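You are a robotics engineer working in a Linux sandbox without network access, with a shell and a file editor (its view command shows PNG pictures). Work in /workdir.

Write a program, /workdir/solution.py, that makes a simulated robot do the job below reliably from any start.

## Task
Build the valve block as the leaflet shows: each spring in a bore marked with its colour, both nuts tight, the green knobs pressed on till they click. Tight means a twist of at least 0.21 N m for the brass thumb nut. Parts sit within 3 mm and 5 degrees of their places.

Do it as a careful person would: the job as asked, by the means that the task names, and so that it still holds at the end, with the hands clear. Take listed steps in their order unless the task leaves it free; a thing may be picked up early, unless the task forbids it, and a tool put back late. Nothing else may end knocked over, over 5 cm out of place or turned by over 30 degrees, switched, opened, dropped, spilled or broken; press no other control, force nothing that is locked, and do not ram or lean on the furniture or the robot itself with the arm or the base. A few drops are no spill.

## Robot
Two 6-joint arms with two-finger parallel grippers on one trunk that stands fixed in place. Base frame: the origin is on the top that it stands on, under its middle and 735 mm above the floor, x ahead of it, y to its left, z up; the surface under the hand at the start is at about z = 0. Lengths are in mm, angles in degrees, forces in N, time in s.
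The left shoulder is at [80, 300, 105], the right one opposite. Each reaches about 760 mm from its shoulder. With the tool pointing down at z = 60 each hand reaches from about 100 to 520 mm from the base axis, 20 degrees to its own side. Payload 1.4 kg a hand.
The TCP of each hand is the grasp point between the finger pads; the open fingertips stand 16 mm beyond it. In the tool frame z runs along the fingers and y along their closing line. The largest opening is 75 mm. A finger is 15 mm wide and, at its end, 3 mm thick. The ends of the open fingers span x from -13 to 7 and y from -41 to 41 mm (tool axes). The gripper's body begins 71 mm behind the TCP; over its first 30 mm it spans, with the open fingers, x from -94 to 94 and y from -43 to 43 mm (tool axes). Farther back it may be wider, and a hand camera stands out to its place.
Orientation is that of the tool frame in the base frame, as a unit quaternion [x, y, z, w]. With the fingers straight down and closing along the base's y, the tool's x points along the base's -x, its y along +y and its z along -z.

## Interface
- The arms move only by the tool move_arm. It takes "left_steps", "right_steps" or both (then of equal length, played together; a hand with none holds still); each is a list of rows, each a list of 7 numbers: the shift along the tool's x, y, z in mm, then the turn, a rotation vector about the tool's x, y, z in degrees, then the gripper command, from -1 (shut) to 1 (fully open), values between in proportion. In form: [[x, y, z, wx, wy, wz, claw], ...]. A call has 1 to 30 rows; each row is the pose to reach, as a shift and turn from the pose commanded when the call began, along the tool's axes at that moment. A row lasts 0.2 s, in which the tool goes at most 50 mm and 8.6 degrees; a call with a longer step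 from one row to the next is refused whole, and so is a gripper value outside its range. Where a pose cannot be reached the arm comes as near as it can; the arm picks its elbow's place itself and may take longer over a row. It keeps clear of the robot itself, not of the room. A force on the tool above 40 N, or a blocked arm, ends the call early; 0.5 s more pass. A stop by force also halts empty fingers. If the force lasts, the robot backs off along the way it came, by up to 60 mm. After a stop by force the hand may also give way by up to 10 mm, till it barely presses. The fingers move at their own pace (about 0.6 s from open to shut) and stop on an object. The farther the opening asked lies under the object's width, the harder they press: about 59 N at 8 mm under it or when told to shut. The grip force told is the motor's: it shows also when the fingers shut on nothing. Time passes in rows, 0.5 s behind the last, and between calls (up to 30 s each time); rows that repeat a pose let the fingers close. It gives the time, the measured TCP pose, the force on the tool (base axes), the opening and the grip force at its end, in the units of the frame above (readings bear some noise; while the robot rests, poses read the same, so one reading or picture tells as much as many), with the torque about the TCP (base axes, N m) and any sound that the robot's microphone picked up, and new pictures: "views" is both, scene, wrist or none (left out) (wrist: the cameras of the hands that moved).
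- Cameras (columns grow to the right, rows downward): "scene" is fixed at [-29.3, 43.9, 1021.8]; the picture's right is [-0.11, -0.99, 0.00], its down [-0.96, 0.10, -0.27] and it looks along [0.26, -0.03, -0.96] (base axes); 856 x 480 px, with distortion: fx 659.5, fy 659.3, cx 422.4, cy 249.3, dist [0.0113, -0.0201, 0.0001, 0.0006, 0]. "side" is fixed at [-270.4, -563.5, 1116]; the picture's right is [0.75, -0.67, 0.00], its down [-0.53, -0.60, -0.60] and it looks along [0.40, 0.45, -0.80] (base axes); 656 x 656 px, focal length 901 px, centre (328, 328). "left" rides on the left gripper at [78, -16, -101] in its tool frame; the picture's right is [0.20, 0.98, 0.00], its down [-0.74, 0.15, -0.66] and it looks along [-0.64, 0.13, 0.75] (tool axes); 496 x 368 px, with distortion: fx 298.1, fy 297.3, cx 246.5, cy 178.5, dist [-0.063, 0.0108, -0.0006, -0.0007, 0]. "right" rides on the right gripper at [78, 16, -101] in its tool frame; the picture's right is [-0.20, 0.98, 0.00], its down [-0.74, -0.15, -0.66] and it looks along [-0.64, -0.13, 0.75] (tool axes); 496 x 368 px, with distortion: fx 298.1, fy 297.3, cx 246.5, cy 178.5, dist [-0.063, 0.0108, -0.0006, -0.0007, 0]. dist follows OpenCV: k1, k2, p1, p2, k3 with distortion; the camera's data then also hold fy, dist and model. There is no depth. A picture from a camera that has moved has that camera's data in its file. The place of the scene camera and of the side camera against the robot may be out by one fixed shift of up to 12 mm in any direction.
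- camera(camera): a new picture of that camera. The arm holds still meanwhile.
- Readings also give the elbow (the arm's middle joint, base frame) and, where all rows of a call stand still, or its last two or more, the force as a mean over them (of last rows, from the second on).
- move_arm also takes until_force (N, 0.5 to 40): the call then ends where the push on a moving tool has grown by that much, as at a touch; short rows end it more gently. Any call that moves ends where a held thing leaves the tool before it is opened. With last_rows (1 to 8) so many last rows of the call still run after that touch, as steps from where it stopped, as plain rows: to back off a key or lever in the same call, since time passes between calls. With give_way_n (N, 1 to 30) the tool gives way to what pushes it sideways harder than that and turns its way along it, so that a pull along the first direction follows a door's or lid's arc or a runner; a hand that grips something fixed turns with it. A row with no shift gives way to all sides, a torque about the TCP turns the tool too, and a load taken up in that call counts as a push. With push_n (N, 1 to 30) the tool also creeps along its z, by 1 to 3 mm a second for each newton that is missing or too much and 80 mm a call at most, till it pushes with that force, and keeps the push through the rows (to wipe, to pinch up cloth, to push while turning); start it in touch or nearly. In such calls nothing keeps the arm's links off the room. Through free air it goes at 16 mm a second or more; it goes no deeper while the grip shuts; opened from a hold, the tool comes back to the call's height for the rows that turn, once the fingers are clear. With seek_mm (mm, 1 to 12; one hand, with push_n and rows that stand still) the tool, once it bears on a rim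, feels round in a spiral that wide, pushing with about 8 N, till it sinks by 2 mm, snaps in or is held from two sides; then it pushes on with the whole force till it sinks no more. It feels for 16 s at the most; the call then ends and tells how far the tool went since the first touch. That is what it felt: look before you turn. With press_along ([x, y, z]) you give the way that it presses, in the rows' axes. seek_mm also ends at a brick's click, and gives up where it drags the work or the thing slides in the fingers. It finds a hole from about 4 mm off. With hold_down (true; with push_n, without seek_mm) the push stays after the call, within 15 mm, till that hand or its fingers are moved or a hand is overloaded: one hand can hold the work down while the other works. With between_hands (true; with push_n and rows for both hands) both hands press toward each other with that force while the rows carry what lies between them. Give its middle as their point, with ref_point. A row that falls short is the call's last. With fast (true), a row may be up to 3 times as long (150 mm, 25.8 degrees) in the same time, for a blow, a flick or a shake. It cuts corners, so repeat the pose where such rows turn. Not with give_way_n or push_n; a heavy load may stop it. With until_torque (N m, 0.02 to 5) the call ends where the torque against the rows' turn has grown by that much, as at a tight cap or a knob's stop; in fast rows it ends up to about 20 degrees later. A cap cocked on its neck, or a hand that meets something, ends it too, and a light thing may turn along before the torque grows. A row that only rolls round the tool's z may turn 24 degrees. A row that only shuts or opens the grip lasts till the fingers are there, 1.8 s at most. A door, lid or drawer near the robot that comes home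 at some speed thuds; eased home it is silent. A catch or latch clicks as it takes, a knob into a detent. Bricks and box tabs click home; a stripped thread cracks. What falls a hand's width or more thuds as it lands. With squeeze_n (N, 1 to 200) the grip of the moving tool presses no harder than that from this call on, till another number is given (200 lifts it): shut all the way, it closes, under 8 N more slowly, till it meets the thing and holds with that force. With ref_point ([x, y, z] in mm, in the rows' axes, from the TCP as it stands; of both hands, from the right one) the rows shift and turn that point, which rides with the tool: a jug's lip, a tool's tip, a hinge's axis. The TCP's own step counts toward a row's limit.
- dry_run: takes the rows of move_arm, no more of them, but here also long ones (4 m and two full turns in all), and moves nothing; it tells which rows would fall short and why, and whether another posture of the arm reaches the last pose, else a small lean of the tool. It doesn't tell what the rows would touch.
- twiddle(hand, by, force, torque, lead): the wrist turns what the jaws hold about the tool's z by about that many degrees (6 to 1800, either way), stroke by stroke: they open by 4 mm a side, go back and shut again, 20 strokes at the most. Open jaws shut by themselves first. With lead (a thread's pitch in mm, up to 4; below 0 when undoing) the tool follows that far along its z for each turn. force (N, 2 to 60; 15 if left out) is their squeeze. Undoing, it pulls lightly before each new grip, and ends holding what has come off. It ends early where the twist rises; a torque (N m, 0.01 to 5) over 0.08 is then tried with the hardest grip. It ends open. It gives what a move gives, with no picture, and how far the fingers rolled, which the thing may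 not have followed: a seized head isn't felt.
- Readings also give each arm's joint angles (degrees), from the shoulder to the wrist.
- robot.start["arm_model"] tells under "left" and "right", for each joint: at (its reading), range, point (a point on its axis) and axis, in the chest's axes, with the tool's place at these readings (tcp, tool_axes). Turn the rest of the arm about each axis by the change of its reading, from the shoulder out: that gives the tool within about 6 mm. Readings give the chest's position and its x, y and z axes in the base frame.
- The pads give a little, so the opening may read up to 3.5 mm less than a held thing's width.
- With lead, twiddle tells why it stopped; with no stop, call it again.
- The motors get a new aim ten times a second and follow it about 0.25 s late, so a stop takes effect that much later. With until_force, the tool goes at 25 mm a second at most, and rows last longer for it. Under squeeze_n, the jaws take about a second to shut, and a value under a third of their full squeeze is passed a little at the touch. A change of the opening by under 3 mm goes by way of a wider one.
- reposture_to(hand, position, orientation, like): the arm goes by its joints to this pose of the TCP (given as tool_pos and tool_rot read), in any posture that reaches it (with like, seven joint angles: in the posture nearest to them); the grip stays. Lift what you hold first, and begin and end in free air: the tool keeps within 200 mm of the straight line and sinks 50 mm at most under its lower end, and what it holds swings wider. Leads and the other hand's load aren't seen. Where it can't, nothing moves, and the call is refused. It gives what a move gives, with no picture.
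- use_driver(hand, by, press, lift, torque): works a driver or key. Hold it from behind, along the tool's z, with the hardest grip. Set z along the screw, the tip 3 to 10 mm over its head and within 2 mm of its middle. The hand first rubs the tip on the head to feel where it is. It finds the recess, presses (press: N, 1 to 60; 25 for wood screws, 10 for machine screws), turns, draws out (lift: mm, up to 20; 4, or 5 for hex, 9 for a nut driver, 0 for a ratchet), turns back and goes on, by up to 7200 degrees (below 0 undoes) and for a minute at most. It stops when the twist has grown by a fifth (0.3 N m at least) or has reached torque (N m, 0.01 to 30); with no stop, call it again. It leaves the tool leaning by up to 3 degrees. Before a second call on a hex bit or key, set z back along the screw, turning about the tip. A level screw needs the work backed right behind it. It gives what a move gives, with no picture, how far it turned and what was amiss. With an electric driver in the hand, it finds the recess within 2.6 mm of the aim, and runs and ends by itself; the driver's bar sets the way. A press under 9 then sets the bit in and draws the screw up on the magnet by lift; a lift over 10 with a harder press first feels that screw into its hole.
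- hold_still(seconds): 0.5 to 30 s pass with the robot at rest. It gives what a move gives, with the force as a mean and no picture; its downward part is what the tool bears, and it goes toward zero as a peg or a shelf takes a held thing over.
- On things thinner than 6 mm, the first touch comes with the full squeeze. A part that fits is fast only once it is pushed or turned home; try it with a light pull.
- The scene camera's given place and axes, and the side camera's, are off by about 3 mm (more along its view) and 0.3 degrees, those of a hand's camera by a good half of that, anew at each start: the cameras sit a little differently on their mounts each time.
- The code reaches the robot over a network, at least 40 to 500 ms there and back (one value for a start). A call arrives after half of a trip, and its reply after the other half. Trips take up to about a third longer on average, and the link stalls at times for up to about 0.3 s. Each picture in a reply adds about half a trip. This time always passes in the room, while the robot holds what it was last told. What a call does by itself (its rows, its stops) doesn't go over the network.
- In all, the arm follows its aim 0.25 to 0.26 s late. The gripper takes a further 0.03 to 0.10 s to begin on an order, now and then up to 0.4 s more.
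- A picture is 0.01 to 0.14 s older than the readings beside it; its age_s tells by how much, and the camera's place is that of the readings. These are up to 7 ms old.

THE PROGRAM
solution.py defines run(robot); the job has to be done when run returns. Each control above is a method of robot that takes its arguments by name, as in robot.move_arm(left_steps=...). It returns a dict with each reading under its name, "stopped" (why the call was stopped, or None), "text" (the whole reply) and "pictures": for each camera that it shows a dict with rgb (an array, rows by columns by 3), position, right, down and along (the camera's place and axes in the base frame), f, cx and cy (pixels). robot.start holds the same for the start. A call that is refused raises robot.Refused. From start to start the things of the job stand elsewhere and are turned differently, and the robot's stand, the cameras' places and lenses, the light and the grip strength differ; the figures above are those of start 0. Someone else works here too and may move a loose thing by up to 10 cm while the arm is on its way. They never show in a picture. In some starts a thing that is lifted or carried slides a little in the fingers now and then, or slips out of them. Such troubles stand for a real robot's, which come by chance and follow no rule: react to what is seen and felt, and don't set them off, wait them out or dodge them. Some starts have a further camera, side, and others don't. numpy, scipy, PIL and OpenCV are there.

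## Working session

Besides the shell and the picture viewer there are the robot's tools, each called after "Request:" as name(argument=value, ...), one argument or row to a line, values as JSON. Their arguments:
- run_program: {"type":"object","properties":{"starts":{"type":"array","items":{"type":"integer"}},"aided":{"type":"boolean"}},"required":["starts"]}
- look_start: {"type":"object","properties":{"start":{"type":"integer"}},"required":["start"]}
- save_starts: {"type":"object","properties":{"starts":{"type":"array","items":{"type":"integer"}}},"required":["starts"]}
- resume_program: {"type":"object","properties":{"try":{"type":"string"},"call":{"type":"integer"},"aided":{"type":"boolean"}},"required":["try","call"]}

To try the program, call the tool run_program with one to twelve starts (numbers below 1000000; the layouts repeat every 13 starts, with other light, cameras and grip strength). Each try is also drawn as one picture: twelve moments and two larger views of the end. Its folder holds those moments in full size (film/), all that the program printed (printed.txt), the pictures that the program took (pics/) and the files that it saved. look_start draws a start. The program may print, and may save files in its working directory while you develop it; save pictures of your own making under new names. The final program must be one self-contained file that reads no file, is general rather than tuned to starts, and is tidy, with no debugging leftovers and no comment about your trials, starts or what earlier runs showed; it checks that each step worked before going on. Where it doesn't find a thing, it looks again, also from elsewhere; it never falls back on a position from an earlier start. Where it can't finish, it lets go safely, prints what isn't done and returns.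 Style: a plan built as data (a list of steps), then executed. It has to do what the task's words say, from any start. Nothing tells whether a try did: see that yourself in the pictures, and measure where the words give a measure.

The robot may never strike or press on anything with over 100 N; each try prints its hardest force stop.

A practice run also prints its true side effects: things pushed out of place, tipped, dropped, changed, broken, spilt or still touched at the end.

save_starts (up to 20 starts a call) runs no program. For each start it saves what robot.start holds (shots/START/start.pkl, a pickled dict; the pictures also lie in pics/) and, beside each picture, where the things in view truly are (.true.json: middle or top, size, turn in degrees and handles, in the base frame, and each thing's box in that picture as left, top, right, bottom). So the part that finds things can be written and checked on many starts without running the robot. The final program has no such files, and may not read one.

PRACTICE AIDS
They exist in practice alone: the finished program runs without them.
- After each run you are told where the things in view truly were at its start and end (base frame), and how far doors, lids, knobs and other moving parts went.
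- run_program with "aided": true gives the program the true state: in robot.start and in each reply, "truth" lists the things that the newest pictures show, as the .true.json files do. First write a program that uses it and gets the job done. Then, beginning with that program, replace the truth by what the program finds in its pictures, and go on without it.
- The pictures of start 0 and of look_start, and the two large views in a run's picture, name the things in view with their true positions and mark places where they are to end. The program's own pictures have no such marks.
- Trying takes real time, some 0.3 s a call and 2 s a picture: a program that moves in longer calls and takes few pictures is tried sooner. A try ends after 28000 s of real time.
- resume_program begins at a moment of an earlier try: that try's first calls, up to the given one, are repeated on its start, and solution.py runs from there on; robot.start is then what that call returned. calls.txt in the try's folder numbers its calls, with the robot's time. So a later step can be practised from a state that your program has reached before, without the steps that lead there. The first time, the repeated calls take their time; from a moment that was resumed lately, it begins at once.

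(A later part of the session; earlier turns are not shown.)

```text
  height knob 0.94 49 [-0.35  0.12  0.94]
The valve block is built.
 
 
 
 
 
 
 
 
 
 
 
 
 
 
 
 
 
 
 
 
 
 
 
 
 
 
 
 
 
 
 
 
 
 
 
 
 
 
 
 
 
 
 
 
 
 
 
 
 
 
 
 
 
 
 
 
 
 
 
 
 
 
 
 
 
 
 
 
 
 
 
 
 
 
 
 
 
 
 
 
 
 
 
 
 
 
 
 
 
 
 
 
 
 
 
 
 
 
 
 
 
 
 
 
 
 
 
 
 
 
 
 
 
 
 
 
 
 
 
 
 
 
 
 
 
 
 
 
 
 
 
 
 
 
 
 
 
 
 
 
 
 
 
 
 
 
 
 
 
 
 
 
 
 
 
 
 
 
 
 
 
 
 
 
 
 
 
 
 
 
 
 
 
 
 
 
 
 
 
 
 
 
 
 
 
 
 
 
 
 
 
 
 
 
 
 
 
 
 
 
 
 
 
 
 
 
 
 
 
 
 
 
 
 
 
 
 
 
 
 
 
 
 
 
 
 
 
 
 
 
 
 
 
 
 
 
 
 
 
 
 
 
 
 
 
 
 
 
 
 
 
 
 
 
 
 
 
 
 
 
 
 
 
 
 
 
 
 
 
 
 
 
 
 
 
 
 
 
 
 
 
 
 
 
 
 
 
 
 
 
 
 
 
 
 
 
 
 
 
 
 
 
 
 
 
 
 
 
 
 
 
 
 
 
 
 
 
 
 
 
 
 
 
 
 
 
 
 
 
 
 
 
 
 
 
 
 
 
 
 
 
 
 
 
 
 
 
 
 
 
 
 
 
 
 
 
 
 
 
 
 
 
 
 
 
 
 
 
 
 
 
 
 
 
 
 
 
 
 
 
 
 
 
 
 
 
 
 
 
 
 
 
 
 
 
 
 
 
 
 
 
 
 
 
 
 
 
 
 
 
 
 
 
 
 
 
 
 
 
 
 
 
 
 
 
 
 
 
 
 
 
 
 
 
 
 
 
 
 
 
 
 
 
 
 
 
 
 
 
 
 
 
 
 
 
 
 
 
 
 
 
 
 
 
 
 
 
 
 
 
 
 
 
 
 
 
 
 
 
 
 
 
 
 
 
 
 
 
 
 
 
 
 
 
 
 
 
 
 
 
 
 
 
 
 
 
 
 
 
 
 
 
 
 
 
 
 
 
 
 
 
 
 
 
 
 
 
 
 
 
 
 
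 
 
 
 
 
 
 
 
 
 
 
 
 
 
 
 
 
 
 
 
 
 
 
 
 
 
 
 
 
 
 
 
 
 
 
 
 
 
 
 
 
 
 
 
 
 
 
 
 
 
 
 
 
 
 
 
 
 
 
 
 
 
 
 
 
 
 
 
 
 
 
 
 
 
 
 
 
 
 
 
 
 
 
 
 
 
 
 
 
 
 
 
 
 
 
 
 
 
 
 
 
 
 
 
 
 
 
 
 
 
 
 
 
 
 
 
 
 
 
 
 
 
 
 
 
 
 
 
 
 
 
 
 
 
 
 
 
 
 
 
 
 
 
 
 
 
 
 
 
 
 
 
 
 
 
 
 
 
 
 
 
 
 
 
 
 
 
 
 
 
 
 
 
 
 
 
 
 
 
 
 
 
 
 
 
 
 
 
 
 
 
 
 
 
 
 
 
 
 
 
 
 
 
 
 
 
 
 
 
 
 
 
 
 
 
 
 
 
 
 
 
 
 
 
 
 
 
 
 
 
 
 
 
 
 
 
 
 
 
 
 
 
 
 
 
 
 
 
 
 
 
 
 
 
 
 
 
 
 
 
 
 
 
 
 
 
 
 
 
 
 
 
 
 
 
 
 
 
 
 
 
 
 
 
 
 
 
 
 
 
 
 
 
 
 
 
 
 
 
 
 
 
 
 
 
 
 
 
 
 
 
 
 
 
 
 
 
 
 
 
 
 
 
 
 
 
 
 
 
 
 
 
 
 
 
 
 
 
 
 
 
 
 
 
 
 
 
 
 
 
 
 
 
 
 
 
 
 
 
 
 
 
 
 
 
 
 
 
SUMMARY left 0 calls 651 wall 2804 cpu 90 MB 277
stock 6 2 2 5 1 1 3 4
TROUBLE call 91 liner 19.0: the liner slipped out of the left hand
stopped stopped in row 1 (left hand): the held thing left the tool; the commanded pose is now the measured one call 92
TROUBLE call 93 liner 19.0: the left arm was stopped: stopped in row 1 (left hand): the held thing left the tool; the commanded pose is now the measured one
stock 4 2 2 5 1 1 2 4
relay cover [320.86 187.56  14.71] -> [170.   0.   0.]

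start 43: the program ran to its end; ended at 1682 s after 592 calls; force stops 0; side effects: none; picture: runs/022_start43/film.png
truly, at the start (base frame, mm): valve liner middle [431.0, 64.0, 22.0], turned -148.0 degrees; valve spring middle [269.0, -207.0, 29.0], turned -94.0 degrees; valve spool middle [324.0, -170.0, 37.0], turned -94.0 degrees; valve liner middle [331.0, -36.0, 22.0], turned 67.0 degrees; valve spring middle [272.0, -167.0, 29.0], turned -94.0 degrees; valve spool middle [321.0, -210.0, 37.0], turned -94.0 degrees; valve liner middle [145.0, 259.0, 22.0], turned -118.0 degrees; valve spring middle [267.0, -247.0, 29.0], turned -94.0 degrees; valve spool middle [319.0, -250.0, 37.0], turned -94.0 degrees; valve liner middle [360.0, 396.0, 22.0], turned 55.0 degrees; valve spring middle [265.0, -287.0, 29.0], turned -94.0 degrees; valve spool middle [316.0, -290.0, 37.0], turned -94.0 degrees; fibre gasket middle [364.0, 189.0, 30.0], turned -91.0 degrees; valve cover middle [446.0, 293.0, 17.0], turned 10.0 degrees; spool knob middle [133.0, 47.0, 8.0], turned -152.0 degrees; spool knob middle [370.0, -109.0, 8.0], turned -90.0 degrees
truly, at the end (base frame, mm): valve liner middle [260.0, -19.0, 30.0], turned -38.0 degrees; valve spool middle [260.0, 19.0, 58.0], turned -95.0 degrees; valve liner middle [260.0, 57.0, 30.0], turned 47.0 degrees; valve spring middle [260.0, -19.0, 17.0], turned -122.0 degrees; valve spool middle [260.0, -57.0, 58.0], turned -104.0 degrees; valve liner middle [260.0, -57.0, 30.0], turned 61.0 degrees; valve spool middle [260.0, 57.0, 58.0], turned -94.0 degrees; valve liner middle [260.0, 19.0, 30.0], turned 36.0 degrees; valve spring middle [261.0, 57.0, 17.0], turned -84.0 degrees; valve spool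 middle [260.0, -19.0, 58.0], turned -84.0 degrees; fibre gasket middle [261.0, 1.0, 51.0], turned -90.0 degrees; valve cover middle [260.0, 1.0, 58.0], turned 90.0 degrees; spool knob middle [260.0, 57.0, 88.0], turned -82.0 degrees; spool knob middle [260.0, -19.0, 88.0], turned -120.0 degrees; spool knob middle [260.0, -57.0, 88.0], turned -152.0 degrees; spool knob middle [260.0, 19.0, 88.0], turned -113.0 degrees
8 -0.04  0.09]
  grip 0.96 26 [-0.02  0.01  0.05] [ 0. -0. -0.] w 21.0 | slid 0.96 27 [-0.38 -0.02  0.49] -0.9
  body 0.78 207 [ 0.82 -0.01 -0.06] [ 0.23  0.03 -0.14]
  over miss [0.21 0.25 0.45] -0.08
  peck [ 0.  0. 34.] [-0.44 -0.24 35.54] [0.6, 1.9, 0.5]
  push 2.0 [ 0.47 -0.35 -0.13] [-1.0, 0.2, 0.7] 
  push 4.0 [-0.21 -0.02 -3.95] [-0.3, 0.2, 1.5]  snap
  body 0.78 202 [0.52 0.02 0.24] [ 0.3  -0.03 -0.07]
  height knob 0.94 49 [ 0.04 -0.09 -0.32]
The valve block is built.
 
 
 
 
 
 
 
 
 
 
 
 
 
 
 
 
 
 
 
 
 
 
 
 
 
 
 
 
 
 
 
 
 
 
 
 
 
 
 
 
 
 
 
 
 
 
 
 
 
 
 
 
 
 
 
 
 
 
 
 
 
 
 
 
 
 
 
 
 
 
 
 
 
 
 
 
 
 
 
 
 
 
 
 
 
 
 
 
 
 
 
 
 
 
 
 
 
 
 
 
 
 
 
 
 
 
 
 
 
 
 
 
 
 
 
 
 
 
 
 
 
 
 
 
 
 
 
 
 
 
 
 
 
 
 
 
 
 
 
 
 
 
 
 
 
 
 
 
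 
 
 
 
 
 
 
 
 
 
 
 
 
 
 
 
 
 
 
 
 
 
 
 
 
 
 
 
 
 
 
 
 
 
 
 
 
 
 
 
 
 
 
 
 
 
 
 
 
 
 
 
 
 
 
 
 
 
 
 
 
 
 
 
 
 
 
 
 
 
 
 
 
 
 
 
 
 
 
 
 
 
 
 
 
 
 
 
 
 
 
 
 
 
 
 
 
 
 
 
 
 
 
 
 
 
 
 
 
 
 
 
 
 
 
 
 
 
 
 
 
 
 
 
 
 
 
 
 
 
 
 
 
 
 
 
 
 
 
 
 
 
 
 
 
 
 
 
 
 
 
 
 
 
 
 
 
 
 
 
 
 
 
 
 
 
 
 
 
 
 
 
 
 
 
 
 
 
 
 
 
 
 
 
 
 
 
 
 
 
 
 
 
 
 
 
 
 
 
 
 
 
 
 
 
 
 
 
 
 
 
 
 
 
 
 
 
 
 
 
 
 
 
 
 
 
 
 
 
 
 
 
 
 
 
 
 
 
 
 
 
 
 
 
 
 
 
 
 
 
 
 
 
 
 
 
 
 
 
 
 
 
 
 
 
 
 
 
 
 
 
 
 
 
 
 
 
 
 
 
 
 
 
 
 
 
 
 
 
 
 
 
 
 
 
 
 
 
 
 
 
 
 
 
 
 
 
 
 
 
 
 
 
 
 
 
 
 
 
 
 
 
 
 
 
 
 
 
 
 
 
 
 
 
 
 
 
 
 
 
 
 
 
 
 
 
 
 
 
 
 
 
 
 
 
 
 
 
 
 
 
 
 
 
 
 
 
 
 
 
 
 
 
 
 
 
 
 
 
 
 
 
 
 
 
 
 
 
 
 
 
 
 
 
 
 
 
 
 
 
 
 
 
 
 
 
 
 
 
 
 
 
 
 
 
 
 
 
 
 
 
 
 
 
 
 
 
 
 
 
 
 
 
 
 
 
 
 
 
 
 
 
 
 
 
 
 
 
 
 
 
 
 
 
 
 
 
 
 
 
 
 
 
 
 
 
 
 
 
 
 
 
 
 
 
 
 
 
 
 
 
 
 
 
 
 
 
 
 
 
 
 
 
 
 
 
 
 
 
 
 
 
 
 
 
 
 
 
 
 
 
 
 
 
 
 
 
 
 
 
 
 
 
 
 
 
 
 
 
 
 
 
 
 
 
 
 
 
 
 
 
 
 
 
 
 
 
 
 
 
 
 
 
 
 
 
 
 
 
 
 
 
 
 
 
 
 
 
 
 
 
 
 
 
 
 
 
 
 
 
 
 
 
 
 
 
 
 
 
 
 
 
 
 
 
 
 
 
 
 
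 
 
 
 
 
 
 
 
 
 
 
 
 
 
 
 
 
 
 
 
 
 
 
 
 
 
 
 
 
 
 
 
 
 
 
 
 
 
 
 
 
 
 
 
 
 
 
 
 
 
 
 
 
 
 
 
 
 
 
 
 
 
 
 
 
 
 
 
 
 
 
 
 
 
 
 
 
 
 
 
 
 
 
 
 
 
 
 
 
 
 
 
 
 
 
 
 
 
 
 
 
 
 
 
 
 
 
 
 
 
 
 
 
 
 
 
 
 
 
 
 
 
 
 
 
 
 
 
 
 
 
 
 
 
 
 
 
 
 
 
 
 
 
 
 
 
 
 
 
 
 
 
SUMMARY left 0 calls 592 wall 2636 cpu 103 MB 285
stock 7 2 2 6 1 1 2 4
TROUBLE call 101 liner 57.0: the left arm was stopped: out of reach
stock 6 2 2 6 1 1 2 4
relay cover [444.61 292.92  10.64] -> [170. 140.   0.]

start 44: the program ran to its end; ended at 1427 s after 504 calls; force stops 0; side effects: none; picture: runs/022_start44/film.png
truly, at the start (base frame, mm): valve liner middle [173.0, -152.0, 22.0], turned 137.0 degrees; valve spring middle [252.0, -412.0, 29.0], turned -105.0 degrees; valve spool middle [313.0, -387.0, 37.0], turned -105.0 degrees; valve liner middle [404.0, -118.0, 22.0], turned -130.0 degrees; valve spring middle [263.0, -373.0, 29.0], turned -105.0 degrees; valve spool middle [303.0, -426.0, 37.0], turned -105.0 degrees; valve liner middle [188.0, -38.0, 22.0], turned -126.0 degrees; valve spring middle [242.0, -451.0, 29.0], turned -105.0 degrees; valve spool middle [292.0, -464.0, 37.0], turned -105.0 degrees; valve liner middle [247.0, 139.0, 22.0], turned 95.0 degrees; valve spring middle [232.0, -489.0, 29.0], turned -105.0 degrees; valve spool middle [282.0, -503.0, 37.0], turned -105.0 degrees; fibre gasket middle [343.0, 43.0, 15.0], turned -84.0 degrees; valve cover middle [112.0, 39.0, 6.0], turned 88.0 degrees; spool knob middle [406.0, -473.0, 8.0], turned 165.0 degrees; spool knob middle [204.0, -224.0, 8.0], turned 15.0 degrees
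truly, at the end (base frame, mm): valve liner middle [260.0, -181.0, 30.0], turned 86.0 degrees; valve spring middle [259.0, -257.0, 17.0], turned -65.0 degrees; valve spool middle [260.0, -257.0, 58.0], turned -85.0 degrees; valve liner middle [260.0, -257.0, 30.0], turned -160.0 degrees; valve spring middle [260.0, -219.0, 17.0], turned -84.0 degrees; valve spool middle [260.0, -219.0, 58.0], turned -75.0 degrees; valve liner middle [260.0, -219.0, 30.0], turned 165.0 degrees; valve spring middle [259.0, -181.0, 17.0], turned -66.0 degrees; valve spool middle [260.0, -143.0, 58.0], turned -65.0 degrees; valve liner middle [260.0, -143.0, 30.0], turned 145.0 degrees; valve spring middle [260.0, -143.0, 17.0], turned -55.0 degrees; valve spool middle [260.0, -181.0, 58.0], turned -65.0 degrees; fibre gasket middle [260.0, -200.0, 51.0], turned -90.0 degrees; valve cover middle [260.0, -201.0, 58.0], turned 90.0 degrees; spool knob middle [406.0, -473.0, 8.0], turned 165.0 degrees; spool knob middle [204.0, -224.0, 8.0], turned 15.0 degrees
97) (344,-600,0 0.96) (202,-222,0 0.94)
## stock 5 2 2 5 1 1 1 4
Step(action='screw on', kind='nut', x=100.0) call 502 t 1338.2 1412.0
screw on the nut: no nut is to be seen
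## TROUBLE call 502 nut 100.0: no nut is to be seen
Stopped: could not screw on the nut. Not done: screw on the nut, press on the knob, press on the knob, press on the knob, press on the knob.
 
 
 
 
 
 
 
 
 
 
 
 
 
 
 
 
 
 
 
 
 
 
 
 
 
 
 
 
 
 
 
 
 
 
 
 
 
 
 
 
 
 
 
 
 
 
 
 
 
 
 
 
 
 
 
 
 
 
 
 
 
 
 
 
 
 
 
 
 
 
 
 
 
 
 
 
 
 
 
 
 
 
 
 
 
 
 
 
 
 
 
 
 
 
 
 
 
 
 
 
 
 
 
 
 
 
 
 
 
 
 
 
 
 
 
 
 
 
 
 
 
 
 
 
 
 
 
 
 
 
 
 
 
 
 
 
 
 
 
 
 
 
 
 
 
 
 
 
 
 
 
 
 
 
 
 
 
 
 
 
 
 
 
 
 
 
 
 
 
 
 
 
 
 
 
 
 
 
 
 
 
 
 
 
 
 
 
 
 
 
 
 
 
 
 
 
 
 
 
 
 
 
 
 
 
 
 
 
 
 
 
 
 
 
 
 
 
 
 
 
 
 
 
 
 
 
 
 
 
 
 
 
 
 
 
 
 
 
 
 
 
 
 
 
 
 
 
 
 
 
 
 
 
 
 
 
 
 
 
 
 
 
 
 
 
 
 
 
 
 
 
 
 
 
 
 
 
 
 
 
 
 
 
 
 
 
 
 
 
 
 
 
 
 
 
 
 
 
 
 
 
 
 
 
 
 
 
 
 
 
 
 
 
 
 
 
 
 
 
 
 
 
 
 
 
 
 
 
 
 
 
 
 
 
 
 
 
 
 
 
 
 
 
 
 
 
 
 
 
 
 
 
 
 
 
 
 
 
 
 
 
 
 
 
 
 
 
 
 
 
 
 
 
 
 
 
 
 
 
 
 
 
 
 
 
 
 
 
 
 
 
 
 
 
 
 
 
 
 
 
 
 
 
 
 
 
 
 
 
 
 
 
 
 
 
 
 
 
 
 
 
 
 
 
 
 
 
 
 
 
 
 
 
 
 
 
 
 
 
 
 
 
 
 
 
 
 
 
 
 
 
 
 
 
 
 
 
 
 
 
 
 
 
 
 
 
 
 
 
 
 
 
 
 
 
 
 
 
 
 
 
 
 
 
 
 
 
 
 
 
 
 
 
 
 
 
 
 
 
 
 
 
 
 
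 
 
 
 
 
 
 
 
 
 
 
 
 
 
 
 
 
 
 
 
 
 
 
 
 
 
 
 
 
 
 
 
 
 
 
 
 
 
 
 
 
 
 
 
 
 
 
 
 
 
 
 
 
 
 
 
 
 
 
 
 
 
 
 
 
 
 
 
 
 
 
 
 
 
 
 
 
 
 
 
 
 
 
 
 
 
 
 
 
 
 
 
 
 
 
 
 
 
 
 
 
 
 
 
 
 
 
 
 
 
 
 
 
 
 
 
 
 
 
 
 
 
 
 
 
 
 
 
 
 
 
 
 
 
 
 
 
 
 
 
 
 
 
 
 
 
 
 
 
 
 
 
 
 
 
 
 
 
 
 
 
 
 
 
 
 
 
 
 
 
 
 
 
 
 
 
 
 
 
 
 
 
 
 
 
 
 
 
 
 
 
 
 
 
 
 
 
 
 
 
 
 
 
 
 
 
 
 
 
 
 
 
 
 
 
 
 
 
 
 
 
 
 
 
 
 
 
 
 
 
 
 
 
 
 
 
 
 
 
 
 
 
 
 
 
 
 
 
 
 
 
 
 
 
 
 
 
 
 
 
 
 
 
 
 
 
 
 
 
 
 
 
 
 
 
 
 
 
 
 
 
 
 
 
 
 
 
 
 
 
 
 
 
 
 
 
 
 
 
 
 
 
 
 
 
 
 
 
 
 
 
 
 
 
 
 
 
 
 
 
 
 
 
 
 
 
 
 
 
 
 
 
 
 
 
 
 
 
 
 
 
 
 
 
 
 
 
 
 
 
 
 
 
 
 
 
 
 
 
 
 
 
 
 
 
 
 
 
 
 
 
 
 
 
 
 
 
 
 
 
 
 
 
 
 
 
 
 
 
 
 
 
 
 
 
 
SUMMARY left 5 calls 504 wall 2114 cpu 92 MB 278
stock 5 2 2 4 1 1 1 4
TROUBLE call 357 nut 100.0: no nut is to be seen
stock 5 2 2 4 1 1 1 4
TROUBLE call 406 nut 100.0: no nut is to be seen
stock 5 2 2 5 1 1 1 4
TROUBLE call 454 nut 100.0: no nut is to be seen
stock 5 2 2 5 1 1 1 4
TROUBLE call 502 nut 100.0: no nut is to be seen

start 45: the program ran to its end; ended at 1824 s after 625 calls; force stops 0; side effects: none; picture: runs/022_start45/film.png
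truly, at the start (base frame, mm): valve liner middle [63.0, -86.0, 22.0], turned 83.0 degrees; valve spring middle [252.0, -301.0, 29.0], turned -84.0 degrees; valve spool middle [299.0, -256.0, 37.0], turned -84.0 degrees; valve liner middle [97.0, 139.0, 22.0], turned 167.0 degrees; valve spring middle [247.0, -261.0, 29.0], turned -84.0 degrees; valve spool middle [303.0, -295.0, 37.0], turned -84.0 degrees; valve liner middle [232.0, 94.0, 22.0], turned 16.0 degrees; valve spring middle [256.0, -341.0, 29.0], turned -84.0 degrees; valve spool middle [308.0, -335.0, 37.0], turned -84.0 degrees; valve liner middle [144.0, 23.0, 22.0], turned -39.0 degrees; valve spring middle [260.0, -380.0, 29.0], turned -84.0 degrees; valve spool middle [312.0, -375.0, 37.0], turned -84.0 degrees; fibre gasket middle [346.0, 123.0, 21.0], turned -94.0 degrees; valve cover middle [320.0, 314.0, 14.0], turned -74.0 degrees; spool knob middle [388.0, -163.0, 8.0], turned -116.0 degrees; spool knob middle [432.0, -440.0, 8.0], turned 112.0 degrees
truly, at the end (base frame, mm): valve liner middle [260.0, -81.0, 30.0], turned -155.0 degrees; valve spring middle [259.0, -157.0, 17.0], turned -83.0 degrees; valve spool middle [260.0, -118.0, 58.0], turned -95.0 degrees; valve liner middle [261.0, -43.0, 30.0], turned 77.0 degrees; valve spring middle [260.0, -82.0, 17.0], turned -94.0 degrees; valve spool middle [260.0, -81.0, 58.0], turned -84.0 degrees; valve liner middle [260.0, -119.0, 30.0], turned 7.0 degrees; valve spring middle [259.0, -119.0, 17.0], turned -67.0 degrees; valve spool middle [261.0, -43.0, 58.0], turned -74.0 degrees; valve liner middle [260.0, -157.0, 30.0], turned -119.0 degrees; valve spring middle [260.0, -43.0, 17.0], turned -71.0 degrees; valve spool middle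 [260.0, -157.0, 58.0], turned -64.0 degrees; fibre gasket middle [260.0, -100.0, 51.0], turned -90.0 degrees; valve cover middle [260.0, -100.0, 58.0], turned -90.0 degrees; spool knob middle [260.0, -157.0, 88.0], turned -136.0 degrees; spool knob middle [260.0, -118.0, 88.0], turned 131.0 degrees
22] [ 0.02  0.38 -0.02]
  grip 1.0 27 [ 0.07 -0.01 -0.1 ] [-0. -0.  0.] w 20.7 | slid 1.0 27 [ 0.45  0.05 -0.83] -0.7
  body 0.84 266 [ 0.71  0.79 -0.39] [ 0.1   0.42 -0.01]
  over miss [-1.41 -0.24  0.34] 0.31
  peck [ 0.  0. 34.] [-0.04 -0.41 32.65] [1.6, 2.1, 0.0]
  push 2.0 [ 0.61 -0.46 -2.89] [1.8, 2.3, 1.6] 
  push 4.0 [ 1.01 -0.48 -3.68] [-0.8, 0.4, 2.4]  snap
  body 0.84 270 [ 0.78  0.23 -0.33] [ 0.04  0.46 -0.12]
  height knob 0.94 49 [-0.12 -0.02  1.31]
The valve block is built.
 
 
 
 
 
 
 
 
 
 
 
 
 
 
 
 
 
 
 
 
 
 
 
 
 
 
 
 
 
 
 
 
 
 
 
 
 
 
 
 
 
 
 
 
 
 
 
 
 
 
 
 
 
 
 
 
 
 
 
 
 
 
 
 
 
 
 
 
 
 
 
 
 
 
 
 
 
 
 
 
 
 
 
 
 
 
 
 
 
 
 
 
 
 
 
 
 
 
 
 
 
 
 
 
 
 
 
 
 
 
 
 
 
 
 
 
 
 
 
 
 
 
 
 
 
 
 
 
 
 
 
 
 
 
 
 
 
 
 
 
 
 
 
 
 
 
 
 
 
 
 
 
 
 
 
 
 
 
 
 
 
 
 
 
 
 
 
 
 
 
 
 
 
 
 
 
 
 
 
 
 
 
 
 
 
 
 
 
 
 
 
 
 
 
 
 
 
 
 
 
 
 
 
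 
 
 
 
 
 
 
 
 
 
 
 
 
 
 
 
 
 
 
 
 
 
 
 
 
 
 
 
 
 
 
 
 
 
 
 
 
 
 
 
 
 
 
 
 
 
 
 
 
 
 
 
 
 
 
 
 
 
 
 
 
 
 
 
 
 
 
 
 
 
 
 
 
 
 
 
 
 
 
 
 
 
 
 
 
 
 
 
 
 
 
 
 
 
 
 
 
 
 
 
 
 
 
 
 
 
 
 
 
 
 
 
 
 
 
 
 
 
 
 
 
 
 
 
 
 
 
 
 
 
 
 
 
 
 
 
 
 
 
 
 
 
 
 
 
 
 
 
 
 
 
 
 
 
 
 
 
 
 
 
 
 
 
 
 
 
 
 
 
 
 
 
 
 
 
 
 
 
 
 
 
 
 
 
 
 
 
 
 
 
 
 
 
 
 
 
 
 
 
 
 
 
 
 
 
 
 
 
 
 
 
 
 
 
 
 
 
 
 
 
 
 
 
 
 
 
 
 
 
 
 
 
 
 
 
 
 
 
 
 
 
 
 
 
 
 
 
 
 
 
 
 
 
 
 
 
 
 
 
 
 
 
 
 
 
 
 
 
 
 
 
 
 
 
 
 
 
 
 
 
 
 
 
 
 
 
 
 
 
 
 
 
 
 
 
 
 
 
 
 
 
 
 
 
 
 
 
 
 
 
 
 
 
 
 
 
 
 
 
 
 
 
 
 
 
 
 
 
 
 
 
 
 
 
 
 
 
 
 
 
 
 
 
 
 
 
 
 
 
 
 
 
 
 
 
 
 
 
 
 
 
 
 
 
 
 
 
 
 
 
 
 
 
 
 
 
 
 
 
 
 
 
 
 
 
 
 
 
 
 
 
 
 
 
 
 
 
 
 
 
 
 
 
 
 
 
 
 
 
 
 
 
 
 
 
 
 
 
 
 
 
 
 
 
 
 
 
 
 
 
 
 
 
 
 
 
 
 
 
 
 
 
 
 
 
 
 
 
 
 
 
 
 
 
 
 
 
 
 
 
 
 
 
 
 
 
 
 
 
 
 
 
 
 
 
 
 
 
 
 
 
 
 
 
 
 
 
 
 
 
 
 
 
 
 
 
 
 
 
 
 
 
 
 
 
 
 
 
 
 
 
 
 
 
 
 
 
 
 
 
 
 
 
 
 
 
 
 
 
 
 
 
 
 
 
 
 
 
 
 
 
 
 
 
 
 
 
 
 
 
 
 
 
 
 
 
 
 
 
 
 
 
 
 
 
 
 
 
 
 
 
 
 
 
 
 
 
 
 
 
 
 
 
 
 
 
 
 
 
 
 
 
 
 
 
 
 
 
 
 
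 
 
 
 
 
 
 
 
 
 
 
 
 
 
 
 
 
 
 
 
 
 
 
 
 
 
 
 
 
 
 
 
 
 
 
 
 
 
 
 
 
 
 
 
 
 
 
 
 
 
 
 
 
 
 
 
 
 
 
 
 
 
 
 
 
 
 
 
 
 
 
 
 
 
 
 
 
 
 
 
 
 
 
 
 
 
 
 
 
 
 
 
 
 
 
 
 
SUMMARY left 0 calls 625 wall 2750 cpu 91 MB 278
stock 7 2 2 4 1 1 2 4
TROUBLE call 87 liner 19.0: the liner is not where it was
stock 6 2 2 6 1 1 2 4
relay cover [319.92 314.1    7.86] -> [170. -60.   0.]

start 46: the program ran to its end; ended at 1841 s after 643 calls; force stops 0; side effects: none; picture: runs/022_start46/film.png
truly, at the start (base frame, mm): valve liner middle [123.0, 69.0, 22.0], turned 95.0 degrees; valve spring middle [296.0, -311.0, 29.0], turned -85.0 degrees; valve spool middle [344.0, -267.0, 37.0], turned -85.0 degrees; valve liner middle [319.0, -119.0, 22.0], turned -150.0 degrees; valve spring middle [293.0, -272.0, 29.0], turned -85.0 degrees; valve spool middle [348.0, -307.0, 37.0], turned -85.0 degrees; valve liner middle [260.0, 163.0, 22.0], turned -165.0 degrees; valve spring middle [299.0, -351.0, 29.0], turned -85.0 degrees; valve spool middle [351.0, -347.0, 37.0], turned -85.0 degrees; valve liner middle [209.0, 287.0, 22.0], turned 26.0 degrees; valve spring middle [302.0, -391.0, 29.0], turned -85.0 degrees; valve spool middle [354.0, -387.0, 37.0], turned -85.0 degrees; fibre gasket middle [346.0, 199.0, 15.0], turned -98.0 degrees; valve cover middle [428.0, -30.0, 14.0], turned 95.0 degrees; spool knob middle [441.0, -146.0, 8.0], turned -100.0 degrees; spool knob middle [129.0, -178.0, 8.0], turned -24.0 degrees
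truly, at the end (base frame, mm): valve liner middle [259.0, -31.0, 30.0], turned 15.0 degrees; valve spring middle [259.0, -107.0, 17.0], turned -85.0 degrees; valve spool middle [260.0, -32.0, 58.0], turned -96.0 degrees; valve liner middle [260.0, -107.0, 30.0], turned -180.0 degrees; valve spring middle [259.0, -31.0, 17.0], turned -95.0 degrees; valve spool middle [260.0, 7.0, 58.0], turned -84.0 degrees; valve spring middle [259.0, -69.0, 17.0], turned -73.0 degrees; valve spool middle [260.0, -69.0, 58.0], turned -76.0 degrees; valve liner middle [259.0, 7.0, 30.0], turned 15.0 degrees; valve spring middle [260.0, 7.0, 17.0], turned -67.0 degrees; valve spool middle [260.0, -107.0, 58.0], turned -66.0 degrees; fibre gasket middle [260.0, -49.0, 51.0], turned -90.0 degrees; valve cover middle [260.0, -51.0, 58.0], turned 90.0 degrees; spool knob middle [260.0, -69.0, 88.0], turned -140.0 degrees; spool knob middle [260.0, -32.0, 88.0], turned -64.0 degrees; spool knob middle [260.0, 7.0, 88.0], turned 103.0 degrees
 0.06]
  over miss [-0.12 -0.51  0.57] 0.19
  peck [ 0.  0. 34.] [-0.25  1.23 37.52] [0.3, 0.8, 0.8]
  push 2.0 [-0.14 -1.43 -1.59] [-1.1, -2.5, -1.3] 
  push 4.0 [ 0.61 -1.24 -4.33] [1.0, 1.2, 1.0]  snap
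  body 0.83 263 [ 0.74 -0.17 -0.45] [ 0.36  0.14 -0.01]
  height knob 1.0 52 [0.07 0.07 0.13]
The valve block is built.
 
 
 
 
 
 
 
 
 
 
 
 
 
 
 
 
 
 
 
 
 
 
 
 
 
 
 
 
 
 
 
 
 
 
 
 
 
 
 
 
 
 
 
 
 
 
 
 
 
 
 
 
 
 
 
 
 
 
 
 
 
 
 
 
 
 
 
 
 
 
 
 
 
 
 
 
 
 
 
 
 
 
 
 
 
 
 
 
 
 
 
 
 
 
 
 
 
 
 
 
 
 
 
 
 
 
 
 
 
 
 
 
 
 
 
 
 
 
 
 
 
 
 
 
 
 
 
 
 
 
 
 
 
 
 
 
 
 
 
 
 
 
 
 
 
 
 
 
 
 
 
 
 
 
 
 
 
 
 
 
 
 
 
 
 
 
 
 
 
 
 
 
 
 
 
 
 
 
 
 
 
 
 
 
 
 
 
 
 
 
 
 
 
 
 
 
 
 
 
 
 
 
 
 
 
 
 
 
 
 
 
 
 
 
 
 
 
 
 
 
 
 
 
 
 
 
 
 
 
 
 
 
 
 
 
 
 
 
 
 
 
 
 
 
 
 
 
 
 
 
 
 
 
 
 
 
 
 
 
 
 
 
 
 
 
 
 
 
 
 
 
 
 
 
 
 
 
 
 
 
 
 
 
 
 
 
 
 
 
 
 
 
 
 
 
 
 
 
 
 
 
 
 
 
 
 
 
 
 
 
 
 
 
 
 
 
 
 
 
 
 
 
 
 
 
 
 
 
 
 
 
 
 
 
 
 
 
 
 
 
 
 
 
 
 
 
 
 
 
 
 
 
 
 
 
 
 
 
 
 
 
 
 
 
 
 
 
 
 
 
 
 
 
 
 
 
 
 
 
 
 
 
 
 
 
 
 
 
 
 
 
 
 
 
 
 
 
 
 
 
 
 
 
 
 
 
 
 
 
 
 
 
 
 
 
 
 
 
 
 
 
 
 
 
 
 
 
 
 
 
 
 
 
 
 
 
 
 
 
 
 
 
 
 
 
 
 
 
 
 
 
 
 
 
 
 
 
 
 
 
 
 
 
 
 
 
 
 
 
 
 
 
 
 
 
 
 
 
 
 
 
 
 
 
 
 
 
 
 
 
 
 
 
 
 
 
 
 
 
 
 
 
 
 
 
 
 
 
 
 
 
 
 
 
 
 
 
 
 
 
 
 
 
 
 
 
 
 
 
 
 
 
 
 
 
 
 
 
 
 
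 
 
 
 
 
 
 
 
 
 
 
 
 
 
 
 
 
 
 
 
 
 
 
 
 
 
 
 
 
 
 
 
 
 
 
 
 
 
 
 
 
 
 
 
 
 
 
 
 
 
 
 
 
 
 
 
 
 
 
 
 
 
 
 
 
 
 
 
 
 
 
 
 
 
 
 
 
 
 
 
 
 
 
 
 
 
 
 
 
 
 
 
 
 
 
 
 
 
 
 
 
 
 
 
 
 
 
 
 
 
 
 
 
 
 
 
 
 
 
 
 
 
 
 
 
 
 
 
 
 
 
 
 
 
 
 
 
 
 
 
 
 
 
 
 
 
 
 
 
 
 
 
 
 
 
 
 
 
 
 
 
 
 
 
 
 
 
 
 
 
 
 
 
 
 
 
 
 
 
 
 
 
 
 
 
 
 
 
 
 
 
 
 
 
 
 
 
 
 
 
 
 
 
 
 
 
 
 
 
 
 
 
 
 
 
 
 
 
 
 
 
 
 
 
 
 
 
 
 
 
 
 
 
 
 
 
 
 
 
 
 
 
 
 
 
 
 
 
 
 
 
 
 
 
 
 
 
 
 
 
 
 
 
 
 
 
 
 
 
 
 
 
 
 
 
 
 
 
 
 
 
 
 
 
 
 
 
 
 
 
 
 
 
 
 
 
 
 
 
 
 
 
 
 
 
 
 
 
 
 
 
 
 
 
 
 
 
 
 
 
 
 
 
 
 
 
 
 
 
 
 
 
 
 
 
 
 
 
 
 
 
 
 
 
 
 
 
 
 
 
 
 
 
 
 
 
 
 
 
 
SUMMARY left 0 calls 643 wall 2848 cpu 85 MB 276
stock 7 2 2 5 1 1 4 4
stopped stopped in row 21 (right hand): the held thing left the tool; the commanded pose is now the measured one call 518
TROUBLE call 519 nut 100.0: the right arm was stopped: stopped in row 21 (right hand): the held thing left the tool; the commanded pose is now the measured one
stock 5 2 2 5 1 1 2 4

start 47: the program ran to its end; ended at 1618 s after 629 calls; force stops 0; side effects: none; picture: runs/022_start47/film.png
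truly, at the start (base frame, mm): valve liner middle [223.0, 276.0, 22.0], turned 97.0 degrees; valve spring middle [331.0, -208.0, 29.0], turned -94.0 degrees; valve spool middle [385.0, -172.0, 37.0], turned -94.0 degrees; valve liner middle [272.0, 231.0, 22.0], turned 0.0 degrees; valve spring middle [334.0, -168.0, 29.0], turned -94.0 degrees; valve spool middle [382.0, -212.0, 37.0], turned -94.0 degrees; valve liner middle [180.0, 328.0, 22.0], turned -61.0 degrees; valve spring middle [328.0, -248.0, 29.0], turned -94.0 degrees; valve spool middle [379.0, -252.0, 37.0], turned -94.0 degrees; valve liner middle [495.0, 317.0, 22.0], turned 149.0 degrees; valve spring middle [325.0, -288.0, 29.0], turned -94.0 degrees; valve spool middle [376.0, -292.0, 37.0], turned -94.0 degrees; fibre gasket middle [334.0, 188.0, 15.0], turned -93.0 degrees; valve cover middle [450.0, 25.0, 15.0], turned -94.0 degrees; spool knob middle [416.0, -77.0, 11.0], turned 27.0 degrees; spool knob middle [376.0, -400.0, 8.0], turned -99.0 degrees
truly, at the end (base frame, mm): valve liner middle [260.0, -57.0, 30.0], turned -57.0 degrees; valve spring middle [260.0, -58.0, 17.0], turned -114.0 degrees; valve spool middle [260.0, -57.0, 58.0], turned -116.0 degrees; valve liner middle [260.0, -19.0, 30.0], turned -147.0 degrees; valve spring middle [260.0, -20.0, 17.0], turned -124.0 degrees; valve spool middle [261.0, 57.0, 58.0], turned -105.0 degrees; valve liner middle [260.0, 57.0, 30.0], turned -100.0 degrees; valve spring middle [259.0, 20.0, 17.0], turned -109.0 degrees; valve spool middle [260.0, 19.0, 58.0], turned 66.0 degrees; valve liner middle [260.0, 19.0, 30.0], turned 137.0 degrees; valve spring middle [260.0, 57.0, 17.0], turned -92.0 degrees; valve spool middle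 [260.0, -19.0, 58.0], turned -95.0 degrees; fibre gasket middle [260.0, 0.0, 51.0], turned -90.0 degrees; valve cover middle [260.0, -1.0, 58.0], turned -90.0 degrees; spool knob middle [260.0, -57.0, 88.0], turned -7.0 degrees; spool knob middle [260.0, -19.0, 88.0], turned -99.0 degrees
03] [ 0.   -0.01 -0.  ] w 20.6 | slid 1.0 29 [0.22 0.05 0.34] 4.4
  body 0.77 227 [ 0.25  1.59 -0.11] [ 0.12 -0.05 -0.01]
  over miss [-0.2  -0.13  1.15] 0.47
  peck [ 0.  0. 34.] [ 0.09  0.67 35.4 ] [2.2, 0.8, 2.0]
  push 2.0 [-0.23 -0.65 -1.47] [1.1, -0.3, 0.1] 
  push 4.0 [ 0.52 -0.38 -3.68] [0.9, 2.4, 2.9] 
  push 6.0 [ 0.34 -0.69 -4.46] [0.4, 0.0, 2.4]  snap
  body 0.74 222 [ 0.26  1.17 -0.37] [ 0.04 -0.04 -0.04]
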